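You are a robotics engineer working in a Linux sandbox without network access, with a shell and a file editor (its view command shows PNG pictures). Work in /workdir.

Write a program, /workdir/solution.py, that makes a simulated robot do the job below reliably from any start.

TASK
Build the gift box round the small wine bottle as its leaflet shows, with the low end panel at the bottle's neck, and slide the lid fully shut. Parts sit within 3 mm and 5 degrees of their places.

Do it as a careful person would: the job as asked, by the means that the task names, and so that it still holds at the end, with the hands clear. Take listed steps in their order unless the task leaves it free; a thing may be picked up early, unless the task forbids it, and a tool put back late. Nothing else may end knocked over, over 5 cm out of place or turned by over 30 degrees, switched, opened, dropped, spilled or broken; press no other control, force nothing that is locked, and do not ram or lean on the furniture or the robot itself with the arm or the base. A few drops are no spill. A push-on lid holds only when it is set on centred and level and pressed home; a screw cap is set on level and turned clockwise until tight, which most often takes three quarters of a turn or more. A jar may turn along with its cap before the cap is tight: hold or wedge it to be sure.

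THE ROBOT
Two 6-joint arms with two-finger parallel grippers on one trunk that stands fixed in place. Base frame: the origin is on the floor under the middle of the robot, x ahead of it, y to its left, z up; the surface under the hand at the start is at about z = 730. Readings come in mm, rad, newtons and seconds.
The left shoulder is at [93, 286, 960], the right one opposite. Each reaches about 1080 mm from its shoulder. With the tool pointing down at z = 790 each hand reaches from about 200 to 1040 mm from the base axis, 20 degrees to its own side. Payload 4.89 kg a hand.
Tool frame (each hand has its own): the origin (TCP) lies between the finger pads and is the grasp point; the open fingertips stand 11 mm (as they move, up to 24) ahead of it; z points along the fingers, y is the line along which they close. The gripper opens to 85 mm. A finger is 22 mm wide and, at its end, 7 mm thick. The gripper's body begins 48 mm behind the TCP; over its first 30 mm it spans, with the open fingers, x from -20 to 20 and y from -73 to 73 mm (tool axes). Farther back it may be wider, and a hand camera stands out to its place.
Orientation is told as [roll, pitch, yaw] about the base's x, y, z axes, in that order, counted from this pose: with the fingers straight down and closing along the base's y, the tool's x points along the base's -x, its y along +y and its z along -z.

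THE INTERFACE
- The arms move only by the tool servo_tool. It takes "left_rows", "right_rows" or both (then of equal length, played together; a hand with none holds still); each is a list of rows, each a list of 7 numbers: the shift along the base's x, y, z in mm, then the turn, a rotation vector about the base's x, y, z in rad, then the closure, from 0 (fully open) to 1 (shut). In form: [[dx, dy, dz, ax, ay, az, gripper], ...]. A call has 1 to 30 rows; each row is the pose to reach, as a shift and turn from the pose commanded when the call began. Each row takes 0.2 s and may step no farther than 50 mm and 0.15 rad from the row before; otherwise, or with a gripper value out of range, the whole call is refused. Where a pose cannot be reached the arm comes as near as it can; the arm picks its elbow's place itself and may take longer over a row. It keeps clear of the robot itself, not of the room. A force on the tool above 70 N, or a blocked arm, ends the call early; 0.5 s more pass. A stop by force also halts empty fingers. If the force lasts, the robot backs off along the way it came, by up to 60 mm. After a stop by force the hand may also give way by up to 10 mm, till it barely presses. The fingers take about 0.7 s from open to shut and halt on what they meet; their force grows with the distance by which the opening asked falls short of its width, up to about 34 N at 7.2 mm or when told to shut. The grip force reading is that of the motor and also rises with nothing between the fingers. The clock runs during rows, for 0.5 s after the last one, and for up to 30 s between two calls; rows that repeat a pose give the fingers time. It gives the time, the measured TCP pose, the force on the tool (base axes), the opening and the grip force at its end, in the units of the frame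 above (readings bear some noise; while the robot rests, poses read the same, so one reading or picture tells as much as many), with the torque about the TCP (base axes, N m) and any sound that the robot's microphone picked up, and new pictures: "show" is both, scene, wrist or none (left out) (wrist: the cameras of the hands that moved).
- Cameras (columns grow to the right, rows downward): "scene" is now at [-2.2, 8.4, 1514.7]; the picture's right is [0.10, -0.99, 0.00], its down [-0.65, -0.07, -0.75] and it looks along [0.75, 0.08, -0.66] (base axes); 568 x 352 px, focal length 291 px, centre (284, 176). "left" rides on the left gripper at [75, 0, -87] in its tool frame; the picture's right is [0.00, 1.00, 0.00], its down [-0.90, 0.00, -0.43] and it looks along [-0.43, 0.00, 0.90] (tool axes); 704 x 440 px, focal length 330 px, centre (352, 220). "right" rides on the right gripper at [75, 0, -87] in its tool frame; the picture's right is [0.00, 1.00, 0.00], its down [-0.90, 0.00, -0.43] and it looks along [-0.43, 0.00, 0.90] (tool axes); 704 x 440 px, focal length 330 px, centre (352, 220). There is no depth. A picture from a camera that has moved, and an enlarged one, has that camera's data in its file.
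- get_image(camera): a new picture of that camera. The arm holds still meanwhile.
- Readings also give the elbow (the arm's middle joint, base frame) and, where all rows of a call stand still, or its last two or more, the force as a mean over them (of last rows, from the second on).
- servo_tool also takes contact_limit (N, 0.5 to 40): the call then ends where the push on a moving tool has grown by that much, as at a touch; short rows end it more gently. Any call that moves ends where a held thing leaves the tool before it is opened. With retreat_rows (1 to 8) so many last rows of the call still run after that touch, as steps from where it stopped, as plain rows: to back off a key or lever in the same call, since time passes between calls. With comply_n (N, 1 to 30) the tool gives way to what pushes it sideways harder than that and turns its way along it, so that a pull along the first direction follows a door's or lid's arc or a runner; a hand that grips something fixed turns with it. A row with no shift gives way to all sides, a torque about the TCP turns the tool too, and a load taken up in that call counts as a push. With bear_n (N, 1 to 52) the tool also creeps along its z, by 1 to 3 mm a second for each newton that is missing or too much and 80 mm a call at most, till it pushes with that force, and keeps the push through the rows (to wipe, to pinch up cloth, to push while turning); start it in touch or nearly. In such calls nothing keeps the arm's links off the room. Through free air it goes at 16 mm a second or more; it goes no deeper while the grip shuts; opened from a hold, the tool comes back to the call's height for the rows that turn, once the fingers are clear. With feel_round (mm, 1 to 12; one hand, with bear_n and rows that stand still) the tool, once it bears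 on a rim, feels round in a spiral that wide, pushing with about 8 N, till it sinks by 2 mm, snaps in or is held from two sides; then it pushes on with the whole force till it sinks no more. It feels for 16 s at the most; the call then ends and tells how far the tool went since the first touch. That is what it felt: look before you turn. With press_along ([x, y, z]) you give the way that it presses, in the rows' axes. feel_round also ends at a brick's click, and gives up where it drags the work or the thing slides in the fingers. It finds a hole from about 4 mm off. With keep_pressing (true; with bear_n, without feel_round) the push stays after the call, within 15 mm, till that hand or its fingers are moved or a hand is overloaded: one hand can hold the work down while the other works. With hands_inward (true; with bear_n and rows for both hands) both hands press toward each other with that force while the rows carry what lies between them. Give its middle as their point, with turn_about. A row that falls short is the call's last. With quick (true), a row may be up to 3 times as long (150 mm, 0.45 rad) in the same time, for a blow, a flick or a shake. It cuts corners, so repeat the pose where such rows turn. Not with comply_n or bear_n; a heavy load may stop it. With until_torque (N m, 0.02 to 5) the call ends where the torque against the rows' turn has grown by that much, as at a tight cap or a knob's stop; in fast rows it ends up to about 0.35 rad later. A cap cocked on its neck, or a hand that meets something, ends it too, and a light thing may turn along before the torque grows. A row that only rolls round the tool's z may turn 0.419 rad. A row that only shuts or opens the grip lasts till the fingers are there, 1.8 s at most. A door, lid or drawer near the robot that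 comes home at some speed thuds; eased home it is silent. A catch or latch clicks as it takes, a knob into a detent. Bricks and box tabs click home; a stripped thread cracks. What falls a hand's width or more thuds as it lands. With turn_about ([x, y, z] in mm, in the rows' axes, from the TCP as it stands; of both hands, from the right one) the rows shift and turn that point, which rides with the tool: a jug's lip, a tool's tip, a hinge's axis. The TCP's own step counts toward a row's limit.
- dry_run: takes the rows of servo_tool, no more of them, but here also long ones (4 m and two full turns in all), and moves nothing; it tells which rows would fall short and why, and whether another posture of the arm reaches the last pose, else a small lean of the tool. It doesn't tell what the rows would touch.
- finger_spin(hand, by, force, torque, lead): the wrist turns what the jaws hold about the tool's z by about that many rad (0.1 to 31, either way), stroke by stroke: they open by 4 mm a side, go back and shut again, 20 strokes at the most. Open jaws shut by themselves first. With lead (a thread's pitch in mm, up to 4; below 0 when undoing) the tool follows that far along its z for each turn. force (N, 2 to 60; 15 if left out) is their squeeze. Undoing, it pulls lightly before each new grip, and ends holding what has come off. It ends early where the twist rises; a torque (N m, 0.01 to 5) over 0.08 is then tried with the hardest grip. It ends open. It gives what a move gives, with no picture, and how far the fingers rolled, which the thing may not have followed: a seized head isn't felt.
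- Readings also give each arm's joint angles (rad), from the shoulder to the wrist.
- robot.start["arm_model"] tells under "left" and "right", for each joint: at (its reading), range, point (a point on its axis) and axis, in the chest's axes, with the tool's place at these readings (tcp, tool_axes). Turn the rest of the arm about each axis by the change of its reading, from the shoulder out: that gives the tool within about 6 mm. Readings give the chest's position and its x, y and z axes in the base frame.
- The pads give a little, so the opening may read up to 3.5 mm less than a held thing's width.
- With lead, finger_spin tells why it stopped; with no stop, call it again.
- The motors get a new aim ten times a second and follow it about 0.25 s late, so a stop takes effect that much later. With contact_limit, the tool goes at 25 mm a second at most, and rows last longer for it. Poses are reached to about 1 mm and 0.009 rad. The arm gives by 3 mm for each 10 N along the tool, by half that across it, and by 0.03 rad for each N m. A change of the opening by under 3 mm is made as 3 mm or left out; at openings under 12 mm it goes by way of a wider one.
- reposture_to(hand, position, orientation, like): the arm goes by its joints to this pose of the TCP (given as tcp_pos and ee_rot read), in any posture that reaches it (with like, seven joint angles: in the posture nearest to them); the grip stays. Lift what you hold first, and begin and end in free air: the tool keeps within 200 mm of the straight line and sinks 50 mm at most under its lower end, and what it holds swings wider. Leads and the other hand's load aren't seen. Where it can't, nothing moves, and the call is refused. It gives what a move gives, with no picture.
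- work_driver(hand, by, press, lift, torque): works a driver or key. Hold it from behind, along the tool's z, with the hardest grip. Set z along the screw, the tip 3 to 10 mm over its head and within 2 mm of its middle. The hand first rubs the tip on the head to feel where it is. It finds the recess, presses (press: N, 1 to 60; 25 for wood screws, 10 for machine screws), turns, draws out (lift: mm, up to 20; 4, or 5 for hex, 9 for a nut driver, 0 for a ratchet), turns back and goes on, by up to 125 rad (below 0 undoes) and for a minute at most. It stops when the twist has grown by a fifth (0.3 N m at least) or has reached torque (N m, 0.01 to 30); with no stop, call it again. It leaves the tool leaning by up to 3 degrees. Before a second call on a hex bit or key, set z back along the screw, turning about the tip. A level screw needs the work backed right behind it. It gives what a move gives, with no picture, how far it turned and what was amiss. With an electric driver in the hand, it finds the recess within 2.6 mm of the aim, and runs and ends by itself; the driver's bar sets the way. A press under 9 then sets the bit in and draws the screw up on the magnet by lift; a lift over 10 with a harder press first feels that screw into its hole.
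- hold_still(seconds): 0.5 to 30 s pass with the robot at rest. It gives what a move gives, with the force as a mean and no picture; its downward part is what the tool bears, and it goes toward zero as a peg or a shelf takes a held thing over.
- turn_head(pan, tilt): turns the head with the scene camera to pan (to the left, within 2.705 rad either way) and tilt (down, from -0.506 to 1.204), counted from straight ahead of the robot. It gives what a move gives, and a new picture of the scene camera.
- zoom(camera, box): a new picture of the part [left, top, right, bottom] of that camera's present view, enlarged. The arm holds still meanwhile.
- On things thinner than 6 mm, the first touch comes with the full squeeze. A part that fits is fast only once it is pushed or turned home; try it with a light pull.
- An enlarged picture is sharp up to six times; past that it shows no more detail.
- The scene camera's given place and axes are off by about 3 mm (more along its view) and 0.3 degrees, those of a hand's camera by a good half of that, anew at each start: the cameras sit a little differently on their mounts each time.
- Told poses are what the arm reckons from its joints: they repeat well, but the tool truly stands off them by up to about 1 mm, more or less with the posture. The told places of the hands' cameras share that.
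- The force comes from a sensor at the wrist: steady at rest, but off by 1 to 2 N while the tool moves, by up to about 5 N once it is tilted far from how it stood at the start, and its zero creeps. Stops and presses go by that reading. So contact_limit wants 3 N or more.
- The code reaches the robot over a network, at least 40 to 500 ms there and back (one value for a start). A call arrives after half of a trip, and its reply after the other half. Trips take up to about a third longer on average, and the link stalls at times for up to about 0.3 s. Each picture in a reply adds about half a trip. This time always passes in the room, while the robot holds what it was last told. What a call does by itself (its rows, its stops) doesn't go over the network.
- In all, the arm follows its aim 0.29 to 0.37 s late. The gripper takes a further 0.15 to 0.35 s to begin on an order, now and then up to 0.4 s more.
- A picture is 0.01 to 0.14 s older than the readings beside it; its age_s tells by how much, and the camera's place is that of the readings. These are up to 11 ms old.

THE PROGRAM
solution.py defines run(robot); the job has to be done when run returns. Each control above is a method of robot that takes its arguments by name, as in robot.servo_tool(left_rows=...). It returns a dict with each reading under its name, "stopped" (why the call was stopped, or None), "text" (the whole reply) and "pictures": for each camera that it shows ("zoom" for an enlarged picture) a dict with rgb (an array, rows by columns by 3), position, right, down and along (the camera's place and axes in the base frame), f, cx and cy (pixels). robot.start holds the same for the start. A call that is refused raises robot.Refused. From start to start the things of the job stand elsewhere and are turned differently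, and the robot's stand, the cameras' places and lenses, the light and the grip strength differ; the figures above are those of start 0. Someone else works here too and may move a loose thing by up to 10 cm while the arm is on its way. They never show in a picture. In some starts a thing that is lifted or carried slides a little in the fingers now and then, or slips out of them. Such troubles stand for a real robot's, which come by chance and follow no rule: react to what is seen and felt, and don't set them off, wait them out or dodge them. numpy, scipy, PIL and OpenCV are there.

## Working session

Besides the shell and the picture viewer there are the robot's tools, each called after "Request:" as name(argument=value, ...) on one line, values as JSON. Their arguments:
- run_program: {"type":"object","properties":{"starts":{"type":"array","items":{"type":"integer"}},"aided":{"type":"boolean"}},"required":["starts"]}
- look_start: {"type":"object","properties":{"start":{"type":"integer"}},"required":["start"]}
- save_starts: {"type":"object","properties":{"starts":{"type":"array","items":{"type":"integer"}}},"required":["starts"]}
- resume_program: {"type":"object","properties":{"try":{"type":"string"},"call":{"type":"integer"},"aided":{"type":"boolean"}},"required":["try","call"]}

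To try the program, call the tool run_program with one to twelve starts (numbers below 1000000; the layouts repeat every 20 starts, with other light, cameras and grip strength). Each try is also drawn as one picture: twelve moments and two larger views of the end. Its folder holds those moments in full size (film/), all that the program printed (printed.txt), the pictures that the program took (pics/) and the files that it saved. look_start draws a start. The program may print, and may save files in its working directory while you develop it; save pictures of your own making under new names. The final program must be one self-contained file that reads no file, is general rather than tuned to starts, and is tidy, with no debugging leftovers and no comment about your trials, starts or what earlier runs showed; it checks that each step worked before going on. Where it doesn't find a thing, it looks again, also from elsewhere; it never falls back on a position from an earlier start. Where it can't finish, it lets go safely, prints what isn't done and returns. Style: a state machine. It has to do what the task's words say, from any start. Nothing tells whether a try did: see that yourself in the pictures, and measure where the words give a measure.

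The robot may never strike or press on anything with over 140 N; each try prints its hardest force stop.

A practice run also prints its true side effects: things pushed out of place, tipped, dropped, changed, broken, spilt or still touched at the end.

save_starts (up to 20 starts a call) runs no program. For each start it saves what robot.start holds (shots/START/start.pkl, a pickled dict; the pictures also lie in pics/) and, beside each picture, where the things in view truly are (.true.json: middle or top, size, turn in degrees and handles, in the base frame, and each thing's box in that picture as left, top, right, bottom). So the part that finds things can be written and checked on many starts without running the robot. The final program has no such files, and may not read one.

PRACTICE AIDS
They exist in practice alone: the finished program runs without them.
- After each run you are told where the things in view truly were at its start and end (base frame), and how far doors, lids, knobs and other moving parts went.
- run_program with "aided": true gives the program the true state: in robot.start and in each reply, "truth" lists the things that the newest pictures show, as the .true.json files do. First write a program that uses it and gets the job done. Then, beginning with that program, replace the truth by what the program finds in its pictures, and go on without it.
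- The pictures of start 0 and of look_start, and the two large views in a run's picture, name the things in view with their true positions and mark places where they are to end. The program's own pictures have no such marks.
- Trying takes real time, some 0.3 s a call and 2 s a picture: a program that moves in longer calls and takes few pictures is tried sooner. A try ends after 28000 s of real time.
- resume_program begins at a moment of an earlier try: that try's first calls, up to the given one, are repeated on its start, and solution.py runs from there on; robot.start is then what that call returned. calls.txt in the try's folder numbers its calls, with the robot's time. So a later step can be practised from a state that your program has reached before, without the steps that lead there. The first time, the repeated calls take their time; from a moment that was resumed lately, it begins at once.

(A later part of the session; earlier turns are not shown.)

```bash
cd /workdir/dev; cat src/g_job.py
```

```text
# ---------------------------------------------------------------------------- the job

MOST_SETBACKS = 12
LID_NOSE_LAID = 207.0
MOST_FUMBLES = 5
NUDGES = ((0, 0), (0, 0.9), (0, -0.9), (0.9, 0), (-0.9, 0), (0, 1.7), (0, -1.7))
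DIPS = (2.5, 4.5)


class Job:
    """A state machine: each state is a method that does its work and returns the next state."""

    def __init__(self, robot):
        self.arms = [Arm(robot, 'left'), Arm(robot, 'right')]
        self.cameras = Cameras(robot, self.arms)
        self.bench = self.planner = self.plan = None
        self.calibrated = False
        self.step = 0
        self.short, self.nudge = 0.0, np.zeros(3)
        self.fumbles = 0
        self.setbacks = [0] * (len(STEPS) + 1)

    def run(self):
        state = self.survey
        while state:
            try:
                state = state()
            except Setback as setback:
                print('Setback:', setback)
                self.setbacks[self.step] += 1
                state = self.recover if self.setbacks[self.step] <= MOST_SETBACKS else self.give_up

    # ------------------------------------------------------------------------ shared moves

    def other(self, arm):
        return self.arms[arm is self.arms[0]]

    def parking(self, arm):
        return level(*(arm.base + (470, arm.side * 230, 110)), arm.side * 25) @ TOOL_DOWN

    def move(self, arm, rows, **options):
        """Runs rows and tells why they stopped, if they did; a lost load is a setback."""
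        stopped = arm.follow(rows, **options)
        if arm.load and (stopped or arm.opening < 3):
            arm.set_opening(0)
            if arm.opening < 3:
                part = arm.load
                arm.carry(None)
                self.bench.lose(part)
                raise Setback('the %s has slipped out of the fingers' % part.kind.name)
        return stopped

    def travel(self, arm, goal):
        rows = self.planner.way(arm, goal)
        if rows is None:
            raise Setback('no way is free for the %s arm' % arm.name)
        stopped = self.move(arm, rows)
        if stopped:
            raise Setback(stopped)

    def park(self, arm):
        if not is_near(arm.pose, self.parking(arm), 5, 5):
            self.travel(arm, self.parking(arm))

    def let_go(self, arm, wider=10):
        """Opens a hand a little and draws it back along its fingers, as far as there is room."""
        arm.carry(None)
        arm.set_opening(arm.opening + wider)
        obstacles = self.bench.obstacles()
        backs = [back for back in (STAND_OFF, 45) if self.planner.gap(arm, backed(arm.pose, back), arm.opening, obstacles) > 0]
        arm.line(backed(arm.aim, max(backs, default=25)), 12.0)

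    def set_down(self, arm):
        """Lowers a load onto a free place and lets it go; it has to be looked for afterwards."""
        part, place = arm.load, self.planner.free_place(arm)
        if place is not None:
            self.travel(arm, place)
        drop = part.corners[:, 2].min() - TABLE_HEIGHT + 10
        self.move(arm, between(arm.pose, shifted(arm.pose, -drop * Z), 3.0), contact_limit=5)
        self.let_go(arm, 20)
        self.bench.lose(part)

    def look(self, arm, viewpoints):
        """A hand's picture from the first viewpoint that it can get to, in a list that may be empty."""
        for pose in itertools.islice(viewpoints, 8):
            rows = self.planner.way(arm, pose)
            if rows and not arm.follow(rows):
                return [self.cameras.hand(arm)]
        return []

    def look_at_box(self, arm):
        """Measures the box in pictures from a hand and the head, which also show the part at work."""
        shown = np.concatenate([body.corners for body in (*self.bench.box, self.plan.part)])
        views = [self.cameras.hand(arm), self.cameras.scene(shown)]
        if self.bench.measure_box(views) < SEEN:
            raise Setback('the box is not where it was')
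        return views

    def look_over_table(self):
        corners_of = [[(-200, y - 230, TABLE_TOP), (150, y + 230, 170)] for y in (0, -450, 400)]
        return [self.cameras.scene(placed(self.bench.board.pose, points)) for points in corners_of]

    def check_posts(self, views):
        """A post that the pictures clearly show pushed over is a setback."""
        for post in (part for part in self.bench.box[1:] if part.kind is POST and self.bench.is_in_sight(views, part)):
            _, confirmed, sits = self.bench.seating(views, post)
            if confirmed > 0.7 and not sits:
                self.bench.doubted.append(post)
                raise Setback('a corner post has been pushed over')

    def look_again(self, arm, part, views):
        """Adds a picture of a part from another side."""
        distance = np.linalg.norm(views[0].eye - part.middle)
        return views + self.look(arm, self.planner.clearest_viewpoints(arm, part.corners, distance, views[0].eye))

    def free_hand_for(self, point):
        """The empty hand that is nearest to a point, with the other one out of its way."""
        arm = min(self.planner.empty_arms, key=lambda arm: np.linalg.norm(arm.base - point))
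        self.park(self.other(arm))
        return arm

    # ------------------------------------------------------------------------ states

    def survey(self):
        """Moves the hands aside and finds the kit with the head's camera."""
        for arm in self.arms:
            above = shifted(arm.pose, (self.parking(arm)[2, 3] - arm.pose[2, 3]) * Z)
            arm.follow(between(arm.pose, above) + between(above, self.parking(arm), 40.0))
        for pan, tilt in ((0.0, 0.75), (0.5, 0.75), (-0.5, 0.75), (0.0, 1.1)):
            self.cameras.turn_head(pan, tilt)
            kit = find_kit(self.cameras.overview)
            if kit is not None:
                self.bench = Bench(kit)
                self.planner = Planner(self.bench, self.arms)
                return self.calibrate
        raise Setback('the kit is not to be seen')

    def calibrate(self):
        """Finds each camera's error on its mount, from pictures of the kit."""
        bench, cameras = self.bench, self.cameras
        overview = self.look_over_table()
        cameras.balance('scene', overview, bench.floor)
        bench.measure_kit(overview, 24.0)
        for arm in self.arms:
            middle, views = bench.board.pose[:3, 3], []
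            for yaws in ((0, 45, -45), (75, 60), (-75, -60)):
                views += self.look(arm, self.planner.viewpoints(arm, middle, 270, yaws))
            views += self.look(arm, self.planner.viewpoints(arm, middle + arm.side * 150 * Y, 340, leans=(15, 30, 45)))
            self.park(arm)
            cameras.balance(arm.name, views, bench.floor)
            cameras.mounts[arm.name] = cameras.mounts[arm.name] @ bench.measure_kit(views, 12.0, (3, 3, 4, 0.4, 0.4, 0.4))
            if bench.support(views, bench.floor) < 0.7:
                raise Setback('the floor is not clear in the pictures')
        cameras.mounts['scene'] = bench.measure_head(overview)
        self.calibrated = True
        return self.choose

    def choose(self):
        """Takes up the first step of the leaflet that isn't done, and plans it."""
        self.step, self.plan = self.bench.next_step(), None
        if self.bench.missing:
            return self.search
        if self.bench.doubted:
            return self.review
        if self.step == len(STEPS):
            return self.finish
        kind, holders = STEPS[self.step][0], [arm for arm in self.arms if arm.load]
        if holders and holders[0].load.kind is kind:
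            self.plan = Plan(0.0, holders[0].load, holders[0])
            self.park(self.other(self.plan.arm))
            return self.carry
        parts = [part for part in self.bench.parts if part.kind is kind and part.step is None]
        parts = [part for part in parts if clearance(part.solids, self.bench.floor.solids) < 10] or parts
        for make_plan in (self.planner.plan, self.planner.plan_fetch):
            plans = [plan for plan in (make_plan(part, self.step) for part in parts) if plan]
            if plans:
                self.plan = min(plans, key=lambda plan: plan.cost)
                self.park(self.other(self.plan.arm))
                return self.approach
        if holders:
            self.set_down(holders[0])
            return self.choose
        self.bench.lose(parts[0])
        raise Setback('no grasp suits the %s' % kind.name)

    def search(self):
        """Looks for a missing part. The head gives a hint; two pictures from a hand have to agree."""
        bench, lost = self.bench, self.bench.missing[0]
        for arm in self.arms:
            self.park(arm)
        confirmed, hint = max((bench.locate([view], lost) for view in self.look_over_table()), key=lambda find: find[0])
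        spots = placed(bench.board.pose, list(itertools.product((-130, 80), range(-500, 501, 200), (0,))))
        spots = [lost.middle] + sorted(spots, key=lambda spot: np.linalg.norm(spot - lost.middle))
        for spot in [hint.middle] + spots if confirmed > SEEN else spots:
            arm = self.free_hand_for(spot)
            patch = spot + grid((-60, 60, 20), (-60, 60, 20), 0)
            patch[:, 2] = bench.ground(patch) + 5
            views = self.look(arm, self.planner.clearest_viewpoints(arm, patch, 400 if lost.kind is BOTTLE else 300))
            confirmed, part = bench.locate(views, lost)
            if confirmed > SEEN - 0.2:
                confirmed, part = bench.locate(self.look_again(arm, part, views), lost)
            if confirmed > SEEN:
                bench.missing.remove(lost)
                bench.parts.append(part)
                return self.choose
        raise Setback('the %s is not to be found' % lost.kind.name)

    def review(self):
        """Takes a clear look at a built part that was in doubt; if it doesn't sit, it is built in anew."""
        part = self.bench.doubted.pop()
        arm = self.free_hand_for(part.middle)
        views = self.look(arm, self.planner.clearest_viewpoints(arm, part.corners, 250))
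        if views and self.bench.is_in_sight(views, part):
            views = self.look_again(arm, part, views)
            self.bench.measure_box(views)
            found, confirmed, sits = self.bench.seating(views, part)
            if not sits:
                part.step, part.pose = None, found
                if confirmed < SEEN:
                    self.bench.lose(part)
                raise Setback('the %s does not sit in its place' % part.kind.name)
        return self.choose

    def approach(self):
        """Brings the open hand before the part and looks where exactly it is now."""
        plan, arm, part = self.plan, self.plan.arm, self.plan.part
        part.pose = expected = part.pose @ level(0, 0, 0, plan.twin)
        arm.asked = plan.opening
        self.travel(arm, backed(part.pose @ plan.grasp.pose, STAND_OFF))
        views = [self.cameras.hand(arm), self.cameras.scene(part.corners)]
        if self.other(arm).load is part:
            self.bench.measure_freely(views, part, 1.5)
        elif self.bench.measure_loose(views, part) < SEEN:
            part.pose = expected
            self.bench.lose(part)
            raise Setback('the %s is not where it was' % part.kind.name)
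        elif not is_near(expected, part.pose, 8, 8):
            raise Setback('the %s has been moved' % part.kind.name)
        return self.grip

    def grip(self):
        """Feels its way to the part, shuts the fingers and checks their opening."""
        plan, arm, part = self.plan, self.plan.arm, self.plan.part
        tool = part.pose @ plan.grasp.pose
        far, near = backed(tool, 45), backed(tool, 6)
        arm.follow(between(arm.pose, far, 10.0) + between(far, near, 5.0) + between(near, tool, 2.0), contact_limit=8)
        if is_near(arm.pose, tool, 3, 3):
            arm.set_opening(0)
        if arm.asked or abs(arm.opening + 0.7 - plan.grasp.width) > 3:
            self.let_go(arm, plan.opening - arm.opening)
            raise Setback('the fingers have missed the %s' % part.kind.name)
        arm.carry(part)
        self.fumbles, self.nudge = 0, np.zeros(3)
        if self.other(arm).load is part:
            return self.take_over
        if self.bench.is_engaged(part, self.step):
            self.short = self.bench.shortfall(part, self.step)
            return self.align
        return self.lift

    def lift(self):
        """Draws the part straight up, till it is clear of its neighbours."""
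        arm = self.plan.arm
        obstacles, load = self.planner.surroundings(arm)
        above = shifted(arm.aim, 30 * Z)
        for _ in range(8):
            if self.planner.gap(arm, above, arm.opening, obstacles, load) < WAY_GAP and arm.posture(shifted(above, 10 * Z)):
                above = shifted(above, 10 * Z)
        if self.move(arm, between(arm.aim, above, 5.0), contact_limit=15):
            self.let_go(arm)
            raise Setback('the %s does not come free' % self.plan.part.kind.name)
        return self.carry if self.plan.direct else self.offer

    def offer(self):
        """Holds the part out to the other hand, which can take it as the box needs."""
        arm, part = self.plan.arm, self.plan.part
        for _ in range(3):
            meeting = self.planner.plan_meeting(part, self.step, arm, inverse(arm.hold), round(arm.opening))
            if meeting is None:
                raise Setback('the hands cannot pass the %s' % part.kind.name)
            self.travel(arm, meeting[0])
            believed = part.pose
            self.bench.measure_held([self.cameras.hand(arm), self.cameras.scene(part.corners)], arm)
            if is_near(believed, part.pose, 2.5, 5):
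                self.plan = meeting[1]
                return self.approach
        raise Setback('the %s keeps sliding' % part.kind.name)

    def take_over(self):
        giver = self.other(self.plan.arm)
        self.let_go(giver, 14)
        self.park(giver)
        return self.carry

    def carry(self):
        """Brings the part to a short way before where it enters the box."""
        arm = self.plan.arm
        self.short = self.plan.part.kind.entries[0] + HOVER_GAP
        self.travel(arm, self.bench.seat(self.step, self.short) @ inverse(arm.hold))
        return self.align

    def align(self):
        """Measures the box and the part in the fingers, and lines the one up with the other."""
        arm, part = self.plan.arm, self.plan.part
        outside = self.short > part.kind.entries[0]
        for _ in range(4):
            hold, views = arm.hold, self.look_at_box(arm)
            if self.bench.measure_held(views, arm) < SEEN - 0.1:
                raise Setback('the %s is not clear in the pictures' % part.kind.name)
            if part.kind.joint in ('grooves', 'rails'):
                self.check_posts(views)
            if outside:
                arm.check_aim()
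            elif not is_near(hold, arm.hold, 2.5, 1.8):
                raise Setback('the %s has caught and moved in the fingers' % part.kind.name)
            goal = shifted(self.bench.seat(self.step, self.short), self.nudge) @ inverse(arm.hold)
            lined_up = is_near(arm.pose, goal, 4, 2.5)
            if not self.move(arm, between(arm.aim, goal, 5.0), contact_limit=6) and lined_up:
                break
        else:
            raise Setback('the %s does not line up with the box' % part.kind.name)
        if outside and part.kind.joint == 'rails':
            return self.lay_nose
        if outside and part.kind.joint == 'grooves' and self.short < part.kind.pauses[0] + 4:
            return self.find_grooves
        return self.insert

    def find_grooves(self):
        """Dips a panel between the posts, here and there, till nothing bears it up.

        Pushed any farther onto a post's top, it would turn in the fingers and drag the post over.
        """
        arm, kind = self.plan.arm, self.plan.part.kind
        middle = arm.aim
        for nudge in NUDGES:
            self.nudge = self.bench.seat(self.step)[:3, :2] @ nudge
            pose = above = shifted(middle, self.nudge)
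            self.move(arm, [above])
            free = arm.upward_force()
            for short in kind.entries[0] - np.array(DIPS):
                self.move(arm, between(pose, pose := shifted(above, (short - self.short) * Z), 1.5))
                if arm.upward_force() > free + 1.7:
                    break
            else:
                self.short = short
                return self.align
            self.move(arm, between(pose, above, 3.0))
        raise Setback('the %s does not find its grooves' % kind.name)

    def lay_nose(self):
        """Brings the lid in high and lays its nose on the low end panel, level with the rails."""
        arm = self.plan.arm
        raised = shifted(arm.aim, 4.5 * Z)
        over = shifted(raised, (LID_NOSE_LAID - self.short) * self.bench.way_out(self.step))
        if self.move(arm, between(arm.aim, raised) + between(raised, over, 2.0), contact_limit=4):
            raise Setback('the lid does not pass between the posts')
        self.move(arm, between(over, shifted(over, -6.5 * Z), 2.0), contact_limit=4)
        self.short = LID_NOSE_LAID
        return self.insert

    def insert(self):
        """Moves the part in, slowly wherever it meets the box anew, and stops at any resistance.

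        A chamfer that has stopped a part has also guided it, so the push is tried again as long
        as it gains. Not so where a panel enters, which would turn in the fingers, or with the
        lid, which would shove the box.
        """
        arm, part = self.plan.arm, self.plan.part
        end = max((pause for pause in part.kind.pauses if pause < self.short - 4), default=-0.6)
        limit, pushes = (4.5, 1) if part.kind is LID or end > 0 else (7, 4)
        self.short = max(self.short, 0)
        for _ in range(pushes):
            shorts = [self.short]
            while shorts[-1] > end:
                ahead = min(abs(shorts[-1] - entry) for entry in (*part.kind.entries, 0))
                shorts.append(max(end, shorts[-1] - np.clip(ahead / 2, 0.8, 5)))
            rows = [shifted(arm.aim, (short - self.short) * self.bench.way_out(self.step)) for short in shorts[1:]]
            stopped = self.move(arm, rows, contact_limit=limit)
            self.short = self.bench.shortfall(part, self.step)
            if not stopped or self.short < 1.2 or self.short > shorts[0] - 0.6:
                break
        if stopped and part.kind.joint == 'socket' and self.short > 2:
            arm.feel_down()
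            self.short = self.bench.shortfall(part, self.step)
        if self.short < 3:
            return self.release
        if stopped:
            raise Setback('the %s sticks %.0f mm before its seat' % (part.kind.name, self.short))
        return self.align

    def release(self):
        self.let_go(self.plan.arm, 20 if self.plan.part.kind is BOTTLE else 10)
        return self.inspect

    def inspect(self):
        """Counts the part as built in, and notes each one that the pictures don't show at its seat."""
        views, placed_part = self.look_at_box(self.plan.arm), self.plan.part
        placed_part.step, placed_part.pose = self.step, self.bench.seat(self.step)
        for part in self.bench.box[1:]:
            if (part is placed_part or self.bench.is_in_sight(views, part)) and not self.bench.seating(views, part)[2]:
                self.bench.doubted.append(part)
        return self.choose

    def recover(self):
        """Goes on from a setback. A held part is tried again a few times, then set down."""
        if not self.calibrated:
            return self.survey
        holders = [arm for arm in self.arms if self.plan and arm.load is self.plan.part]
        if not holders:
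            return self.choose
        arm, part = holders[0], holders[0].load
        self.plan.arm = arm
        self.fumbles, self.nudge = self.fumbles + 1, np.zeros(3)
        short, hover = self.bench.shortfall(part, self.step), part.kind.entries[0] + HOVER_GAP
        at_box = short < hover + 5 and is_near(part.pose, self.bench.seat(self.step, short), 10, 10)
        in_turn = not self.bench.doubted
        again = in_turn and self.fumbles < MOST_FUMBLES and self.planner.can_place(arm, self.step)
        if at_box:
            self.short = min(hover, short + HOVER_GAP) if again else hover
            back = shifted(arm.aim, (self.short - short) * self.bench.way_out(self.step))
            self.move(arm, between(arm.aim, back, 5.0), contact_limit=12)
        self.park(self.other(arm))
        if again:
            return self.align if at_box else self.carry
        if self.fumbles >= MOST_FUMBLES:
            self.set_down(arm)
        elif in_turn:
            return self.offer
        self.park(arm)
        return self.choose

    def give_up(self):
        """Sets down what is held, clears the hands away and tells what is left to do."""
        for arm in self.arms if self.calibrated else ():
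            with contextlib.suppress(Setback):
                if arm.load:
                    self.set_down(arm)
                self.park(arm)
        built = {part.step for part in self.bench.parts} if self.calibrated else ()
        print('Not built in:', ', '.join(kind.name for step, (kind, _) in enumerate(STEPS) if step not in built))

    def finish(self):
        for arm in self.arms:
            self.park(arm)
        print('The gift box is built and its lid is shut.')


def run(robot):
    Job(robot).run()
```

```bash
cd /workdir/dev; cat src/a_geometry.py src/b_models.py
```

```text
"""Builds the wine gift box round its bottle, in the order of the leaflet, and slides the lid shut.

Every thing has a model made of boxes and edges. The edges are fitted to the pictures to tell
where it is; the boxes tell what hides it and what a hand would run into. Lengths are in mm,
angles in degrees unless they are named as rad, poses are 4 x 4 matrices in the base frame.
"""
import contextlib
import functools
import itertools
from dataclasses import dataclass

import cv2
import numpy as np
from scipy.spatial.transform import Rotation

X, Y, Z = np.eye(3)


# ---------------------------------------------------------------------------- poses and boxes

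def frame(at=(0, 0, 0), turn=(0, 0, 0)):
    """The pose at a point, turned by a rotation vector in degrees."""
    pose = np.eye(4)
    pose[:3, :3] = Rotation.from_rotvec(np.radians(turn)).as_matrix()
    pose[:3, 3] = at
    return pose


def level(x, y, z, yaw=0.0):
    return frame((x, y, z), yaw * Z)


def from_axes(x, y, z, at):
    return np.vstack([np.column_stack([x, y, z, at]), [0, 0, 0, 1]])


def inverse(pose):
    return np.linalg.inv(pose)


def shifted(pose, by):
    return frame(by) @ pose


def backed(pose, by):
    """A tool pose drawn back along its fingers."""
    return pose @ frame(-by * Z)


def placed(pose, points):
    return np.asarray(points, float) @ pose[:3, :3].T + pose[:3, 3]


def unit(vectors):
    vectors = np.asarray(vectors, float)
    return vectors / np.maximum(np.linalg.norm(vectors, axis=-1, keepdims=True), 1e-9)


def cross(a, b):
    """The cross product of two single vectors, much faster than numpy's."""
    return np.array([a[1] * b[2] - a[2] * b[1], a[2] * b[0] - a[0] * b[2], a[0] * b[1] - a[1] * b[0]])


def turn_between(start, end):
    """The rotation vector, in degrees and base axes, that turns one pose into the other."""
    return np.degrees(Rotation.from_matrix(end[:3, :3] @ start[:3, :3].T).as_rotvec())


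def apart(start, end):
    """Distance and angle between two poses."""
    return np.linalg.norm(end[:3, 3] - start[:3, 3]), np.linalg.norm(turn_between(start, end))


def is_near(first, second, distance, angle):
    return np.all(np.less(apart(first, second), (distance, angle)))


def angle_between(a, b):
    return np.degrees(np.arccos(np.clip(unit(a) @ unit(b), -1, 1)))


def heading(direction):
    return np.degrees(np.arctan2(direction[1], direction[0]))


def blend(start, end, share, extra_turns=0):
    """A pose on the way between two others; the turn about the vertical may go the long way."""
    whole = Rotation.from_matrix(end[:3, :3] @ start[:3, :3].T)
    quat = whole.as_quat(canonical=True)
    twist = np.degrees(2 * np.arctan2(quat[2], quat[3]))
    swing = turn_between(start, frame(turn=-twist * Z) @ end)
    pose = frame(turn=share * (twist + 360 * extra_turns) * Z) @ frame(turn=share * swing) @ start
    pose[:3, 3] = start[:3, 3] + share * (end[:3, 3] - start[:3, 3])
    return pose


def boxes(*spans):
    """Boxes from (x0, x1, y0, y1, z0, z1). Each is five rows: its axes, middle and half size."""
    spans = np.reshape(spans, (-1, 3, 2)).astype(float)
    axes = np.tile(np.eye(3), (len(spans), 1, 1))
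    half = np.abs(spans[..., 1] - spans[..., 0]) / 2
    return np.concatenate([axes, spans.mean(2)[:, None], half[:, None]], 1)


def beam(start, end, across, width, depth):
    """A box from one point to another, `width` wide along the direction `across`."""
    start, end = np.asarray(start, float), np.asarray(end, float)
    along = unit(end - start)
    third = unit(cross(along, across))
    half = np.array([np.linalg.norm(end - start), width, depth]) / 2
    return np.array([[along, cross(third, along), third, (start + end) / 2, half]])


def placed_boxes(pose, group):
    moved = group.copy()
    moved[:, :4] = group[:, :4] @ pose[:3, :3].T
    moved[:, 3] += pose[:3, 3]
    return moved


def grown(group, by):
    bigger = group.copy()
    bigger[:, 4] += by
    return bigger


def corners(group):
    signs = np.array(list(itertools.product((-1, 1), repeat=3)))
    return group[:, None, 3] + (signs * group[:, None, 4]) @ group[:, :3]


def clearance(first, second):
    """The least gap between two groups of boxes, by separating axes; at most 60."""
    span = [np.einsum('nij,ni->nj', np.abs(g[:, :3]), g[:, 4]) for g in (first, second)]
    rough = np.abs(first[:, None, 3] - second[None, :, 3]) - span[0][:, None] - span[1][None]
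    near = np.nonzero(rough.max(2) < 60)
    if not len(near[0]):
        return 60.0
    a, b = first[near[0]], second[near[1]]
    crossed = np.cross(a[:, :3, None], b[:, None, :3]).reshape(-1, 9, 3)
    axes = np.concatenate([a[:, :3], b[:, :3], unit(crossed)], 1)
    gaps = np.abs(np.einsum('nkj,nj->nk', axes, b[:, 3] - a[:, 3]))
    for g in (a, b):
        gaps -= np.einsum('nki,ni->nk', np.abs(axes @ g[:, :3].transpose(0, 2, 1)), g[:, 4])
    gaps[:, 6:][np.linalg.norm(crossed, axis=2) < 1e-3] = -np.inf
    return min(60.0, gaps.max(1).min())


def hidden(eye, points, group):
    """Which points have one of the boxes between them and the eye."""
    origin = np.einsum('mij,mj->mi', group[:, :3], eye - group[:, 3])
    rays = np.einsum('mij,nj->nmi', group[:, :3], points - eye)
    rays[np.abs(rays) < 1e-9] = 1e-9
    half = group[:, 4] - 0.4
    low, high = (-half - origin) / rays, (half - origin) / rays
    enters, leaves = np.minimum(low, high).max(2), np.maximum(low, high).min(2)
    return ((enters < leaves) & (enters > 0) & (enters < 0.998)).any(1)


# ---------------------------------------------------------------------------- models of the things

def edge(start, end, normal_a, normal_b):
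    """Marks along an edge. Each is four rows: point, direction, the normals of its two faces.

    Long edges are marked more thinly, so that they don't outvote the short ones.
    """
    length = np.linalg.norm(end - start)
    count = int(1.8 * np.sqrt(length))
    points = start + np.outer((np.arange(count) + 0.5) / count, end - start)
    return np.array([[point, (end - start) / length, normal_a, normal_b] for point in points])


def prism(outline, low, high, axes=(X, Y, Z)):
    """Marks on the outer edges of a counter-clockwise outline drawn out along the third axis."""
    ring = np.array(outline, float) @ np.array(axes[:2])
    up = axes[2]
    sides = unit(np.roll(ring, -1, 0) - ring)
    normal = np.cross(axes[0], axes[1])
    outward = np.cross(sides, normal)
    marks = []
    for k, (point, following) in enumerate(zip(ring, np.roll(ring, -1, 0))):
        marks.append(edge(point + low * up, following + low * up, outward[k], -up))
        marks.append(edge(point + high * up, following + high * up, outward[k], up))
        if np.cross(sides[k - 1], sides[k]) @ normal > 0.6:
            marks.append(edge(point + low * up, point + high * up, outward[k - 1], outward[k]))
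    return np.concatenate(marks)


def block(x0, x1, y0, y1, z0, z1):
    return prism([(x0, y0), (x1, y0), (x1, y1), (x0, y1)], z0, z1)


def rim(x, y, half_x, half_y):
    """Marks round a rectangle that is seen from above at z = 0."""
    marks = block(x - half_x, x + half_x, y - half_y, y + half_y, -10, 0)
    marks = marks[marks[:, 0, 2] == 0]
    marks[:, 2:] = Z
    return marks


class Shape:
    """A solid: `solids` are its boxes and `marks` lie on its edges."""

    def __init__(self, spans, marks=None):
        self.solids = boxes(*spans)
        self.marks = np.concatenate(marks or [block(*span) for span in spans])
        self.corners = corners(self.solids).reshape(-1, 3)
        self.middle = (self.corners.min(0) + self.corners.max(0)) / 2

    def marks_for(self, eye):
        """The marks that are turned to an eye, given in the shape's own frame."""
        sight = unit(eye - self.marks[:, 0])
        facing = np.einsum('nkj,nj->nk', self.marks[:, 2:], sight)
        outline = (facing.max(1) > 0.02) & (facing.min(1) <= 0.02)
        return self.marks[outline | (facing.min(1) > 0.15)]


class BottleShape(Shape):
    """A solid of revolution about z, whose outline depends on where it is seen from."""
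    PROFILE = np.array([(0, 26), (107, 26), (142, 13), (157, 13), (158, 13.3), (196, 13.3)])

    def __init__(self):
        spans = [(-a, a, -b, b, 0, 110) for a, b in ((26, 8), (8, 26), (22, 16), (16, 22))]
        spans += [(-17, 17, -17, 17, 110, 130), (-13, 13, -7, 7, 130, 196), (-7, 7, -13, 13, 130, 196)]
        rings = []
        for radius, z, end in ((26, 0, -Z), (13.3, 158, None), (13.3, 196, Z)):
            for angle in np.arange(0, 2 * np.pi, 2.5 / radius):
                out = np.cos(angle) * X + np.sin(angle) * Y
                rings.append([[radius * out + z * Z, np.cross(Z, out), out, out if end is None else end]])
        super().__init__(spans, rings)

    def marks_for(self, eye):
        z = np.arange(2.0, 195, 4.0)
        radius = np.interp(z, *self.PROFILE.T)
        slope = (np.interp(z + 2, *self.PROFILE.T) - np.interp(z - 2, *self.PROFILE.T)) / 4
        cosine = (radius + slope * (eye[2] - z)) / np.hypot(eye[0], eye[1])
        z, radius, slope, cosine = (v[np.abs(cosine) < 0.95] for v in (z, radius, slope, cosine))
        marks = [super().marks_for(eye)]
        for side in (-1, 1):
            angle = np.arctan2(eye[1], eye[0]) + side * np.arccos(cosine)
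            out = np.outer(np.cos(angle), X) + np.outer(np.sin(angle), Y)
            points = radius[:, None] * out + np.outer(z, Z)
            marks.append(np.stack([points, unit(slope[:, None] * out + Z), out, out], 1))
        return np.concatenate(marks)


def cradle_shape(half, height, radius):
    """A plate whose notch is an arc round the bottle's axis, which lies 40 above its foot."""
    limit = np.arccos((40 - height) / radius)
    arc = [(radius * np.sin(a), 40 - radius * np.cos(a)) for a in np.linspace(limit, -limit, 8)]
    outline = [(-half, 0), (half, 0), (half, height), *arc, (-half, height)]
    spans = [(-half, half, -4, 4, 0, 40 - radius)]
    spans += [(s * arc[0][0], s * half, -4, 4, 0, height) for s in (-1, 1)]
    spans += [(s * arc[2][0], s * half, -4, 4, 0, arc[2][1]) for s in (-1, 1)]
    return Shape(spans, [prism(outline, -4, 4, (X, Z, Y))])


def post_shape():
    """Grooves run down the +x and +y faces; z = 0 is the shoulder above the tenon."""
    outline = [(-9, -9), (9, -9), (9, -3.3), (4.7, -3.3), (4.7, 3.3), (9, 3.3), (9, 9),
               (3.3, 9), (3.3, 4.7), (-3.3, 4.7), (-3.3, 9), (-9, 9)]
    tenon = (-6, 6, -6, 6, -7.5, 0)
    spans = [(-9, 4.7, -9, 4.7, 0, 76), (0, 9, -9, -3.3, 0, 76), (-9, -3.3, 0, 9, 0, 76),
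             (3.3, 9, 3.3, 9, 0, 76), tenon]
    below = block(-6, 6, -6, 6, -7, 0)
    return Shape(spans, [prism(outline, 0, 76), below[below[:, 0, 2] < 0]])


def lid_shape():
    """The tapered nose is at -x and the handle at +x; z = 0 is the underside."""
    outline = [(-111, -40.5), (-107, -42.5), (111, -42.5), (111, 42.5), (-107, 42.5), (-111, 40.5)]
    plate = prism(outline, 0, 6)
    nose = plate[:, 0, 0] < -110
    plate[nose, 0, 2] = 1.2 + 0.6 * plate[nose, 0, 2]
    spans = [(-111, 111, -42.5, 42.5, 0, 6), (94.5, 110.5, -26, 26, 6, 22)]
    return Shape(spans, [plate, block(95, 110, -25.5, 25.5, 6, 21.5)])


@dataclass(frozen=True, eq=False)
class Kind:
    """A sort of part.

    spots: points inside it that show its material. ups: its axes that can point up when it
    lies loose. sites: where fingers can take it, best first, each the axis along which they
    close and the box between them. twins: turns about z that leave it as it was. lookalikes:
    turns about z that change it only a little. entries: how far before its seat it meets the
    box, each time anew. pauses: how far before its seat it is looked at again. way_out: the
    floor's direction from which it comes. play: how far it may lie off its seat: along the
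    floor's y, upward, and as a lean. joint: what holds it in the box.
    """
    name: str
    shape: Shape
    material: str
    spots: tuple
    ups: tuple
    sites: tuple
    twins: tuple = (0,)
    lookalikes: tuple = ()
    entries: tuple = (7.5,)
    pauses: tuple = ()
    way_out: tuple = (0, 0, 1)
    play: tuple = (0.4, 3.0, 1.5)
    joint: str = 'cradles'


def panel_kind(name, shape, half, height, face, twins):
    sites = [(1, (x - 11, x + 11, *face, height - 18, height)) for x in (0, -half / 2, half / 2)]
    sites += [(2, (x - 11, x + 11, -3, 3, 0, height)) for x in (0, -half / 2, half / 2)]
    spots = [(x * half, 0, z * height) for x in (0, -0.8, 0.8) for z in (0.45, 0.15, 0.7)]
    return Kind(name, shape, 'pine', tuple(spots), (Z, Y, -Y, -Z), tuple(sites), twins,
                entries=(76.0,), pauses=(79.5,), joint='grooves')


# Plates have x along their length, y across their faces and z = 0 at their lower edge.
POST = Kind('corner post', post_shape(), 'walnut', tuple((0, 0, z) for z in (38, 8, 23, 53, 68)),
            (X, -X, Y, -Y, Z, -Z),
            tuple((axis, (-9, 9, -9, 9, z, z + 30)) for z in (46, 23) for axis in (0, 1)),
            lookalikes=(90, 180, 270), play=(0.4, 3.0, 3.0), joint='socket')
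FOOT_CRADLE = Kind('foot cradle', cradle_shape(35, 27, 26.4), 'cherry',
                   ((0, 0, 7), (-15, 0, 8), (15, 0, 8), (-29, 0, 7), (29, 0, 7), (-29, 0, 20), (29, 0, 20)),
                   (Z, Y, -Z),
                   ((0, (-35, 35, -4, 4, 11, 27)), (0, (-35, 35, -4, 4, 0, 16)),
                    (1, (9, 31, -4, 4, 10, 21)), (1, (-31, -9, -4, 4, 10, 21))),
                   (0, 180), play=(0.4, 3.0, 3.0), joint='socket')
NECK_CRADLE = Kind('neck cradle', cradle_shape(22, 37, 13.4), 'cherry',
                   ((0, 0, 15), (-16, 0, 7), (16, 0, 7), (-17, 0, 28), (17, 0, 28)), (Z, Y, -Z, X),
                   ((1, (-11, 11, -4, 4, 11, 29)), (0, (-22, 22, -4, 4, 15, 37))),
                   (0, 180), play=(0.4, 3.0, 3.0), joint='socket')
BOTTLE = Kind('bottle', BottleShape(), 'capsule', ((0, 0, 178), (0, 0, 166), (0, 0, 190)), (Z, Y),
              ((0, (-26, 26, -9, 9, 67, 89)), (0, (-26, 26, -9, 9, 82, 104))), tuple(range(0, 360, 10)),
              entries=(10.0,), play=(3.0, 3.0, 1.5))
SIDE_PANEL = panel_kind('side panel', Shape([(-103, 103, -3, 3, 0, 76), (-98.6, 98.6, 3, 13, 71, 76),
                                             (-98.6, 98.6, 3, 13, 58.7, 64.7)]), 103, 76, (-3, 13), (0,))
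TALL_PANEL = panel_kind('tall end panel', Shape([(-47, 47, -3, 3, 0, 76)]), 47, 76, (-4, 4), (0, 180))
LOW_PANEL = panel_kind('low end panel', Shape([(-47, 47, -3, 3, 0, 64)]), 47, 64, (-3, 3), (0, 180))
LID = Kind('lid', lid_shape(), 'pine', tuple((x, y, 3) for x in (0, -90, 70) for y in (0, -30, 30)), (Z,),
           ((0, (94.5, 110.5, -11, 11, 7, 22)),),
           entries=(222.0, 204.0, 6.0), pauses=(180.0, 100.0, 25.0), way_out=(0, -1, 0), play=(3.0, 0.2, 0.1),
           joint='rails')

# The box floor has z = 0 at its top and the bottle's foot towards +y.
FLOOR = Shape([(-67, 67, -123, 123, -14, 0)],
              [rim(0, 0, 67, 123), rim(0, 60, 35.2, 4.2), rim(0, -72, 22.2, 4.2)]
              + [rim(x, y, 6.2, 6.2) for x in (-52, 52) for y in (-108, 108)])

# The leaflet's steps, each with its part's seat in the floor's frame.
STEPS = [(POST, level(52, 108, 0, 180)), (POST, level(52, -108, 0, 90)),
         (POST, level(-52, 108, 0, -90)), (POST, level(-52, -108, 0, 0)),
         (FOOT_CRADLE, level(0, 60, -7.7)), (NECK_CRADLE, level(0, -72, -7.7)),
         (BOTTLE, frame((0, 98, 32), 90 * X)),
         (SIDE_PANEL, level(52, 0, 0, 90)), (SIDE_PANEL, level(-52, 0, 0, -90)),
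         (TALL_PANEL, level(0, 108, 0)), (LOW_PANEL, level(0, -108, 0)),
         (LID, level(0, -6, 64.8, -90))]

# The kit's frame is that of the floor as it is laid out on the board.
TABLE_HEIGHT, TABLE_TOP, BOARD_TOP = 730.0, -26.0, -14.0
BOARD = Shape([(-170, 140, -440, 440, TABLE_TOP, BOARD_TOP)])
RACK_SPANS = [(-148, -112, -395, -185, BOARD_TOP, 0), (-135, -84, 177, 423, BOARD_TOP, -1),
              (-84, 75, 177, 423, BOARD_TOP, 11)]
RACKS = Shape(RACK_SPANS + [(-56, 16, -385, -190, BOARD_TOP, 2)], [block(*span) for span in RACK_SPANS])
TABLE_AND_LEAFLETS = np.concatenate([boxes((-900, 900, -1200, 1200, -90, TABLE_TOP)),
                                     beam((161, 0, -28), (307, 0, 237), Y, 880, 8)])
RACKED = [(POST, level(-130, y, 0, yaw)) for y, yaw in ((-215, 0), (-265, -90), (-315, -90), (-365, 180))]
RACKED += [(NECK_CRADLE, level(-115, 236, -9, -90)), (SIDE_PANEL, level(50, 300, -9, -90)),
           (SIDE_PANEL, level(-5, 300, -9, -90)), (TALL_PANEL, level(-60, 236, -9, -90)),
           (LOW_PANEL, level(-60, 364, -9, -90)), (LID, level(-20, -286, 2, -90))]


class Body:
    """A shape at the pose where it is believed to be, with its material if that is the same all over."""

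    def __init__(self, shape, pose, material=None):
        self.shape, self.pose, self.material = shape, pose, material

    @property
    def solids(self):
        return placed_boxes(self.pose, self.shape.solids)

    @property
    def middle(self):
        return placed(self.pose, self.shape.middle)

    @property
    def corners(self):
        return placed(self.pose, self.shape.corners)


class Part(Body):
    """A part of the kit; `step` is the number of the step that built it in, if one has."""

    def __init__(self, kind, pose):
        super().__init__(kind.shape, pose, {BOTTLE: None, SIDE_PANEL: 'wood'}.get(kind, kind.material))
        self.kind, self.step = kind, None
```

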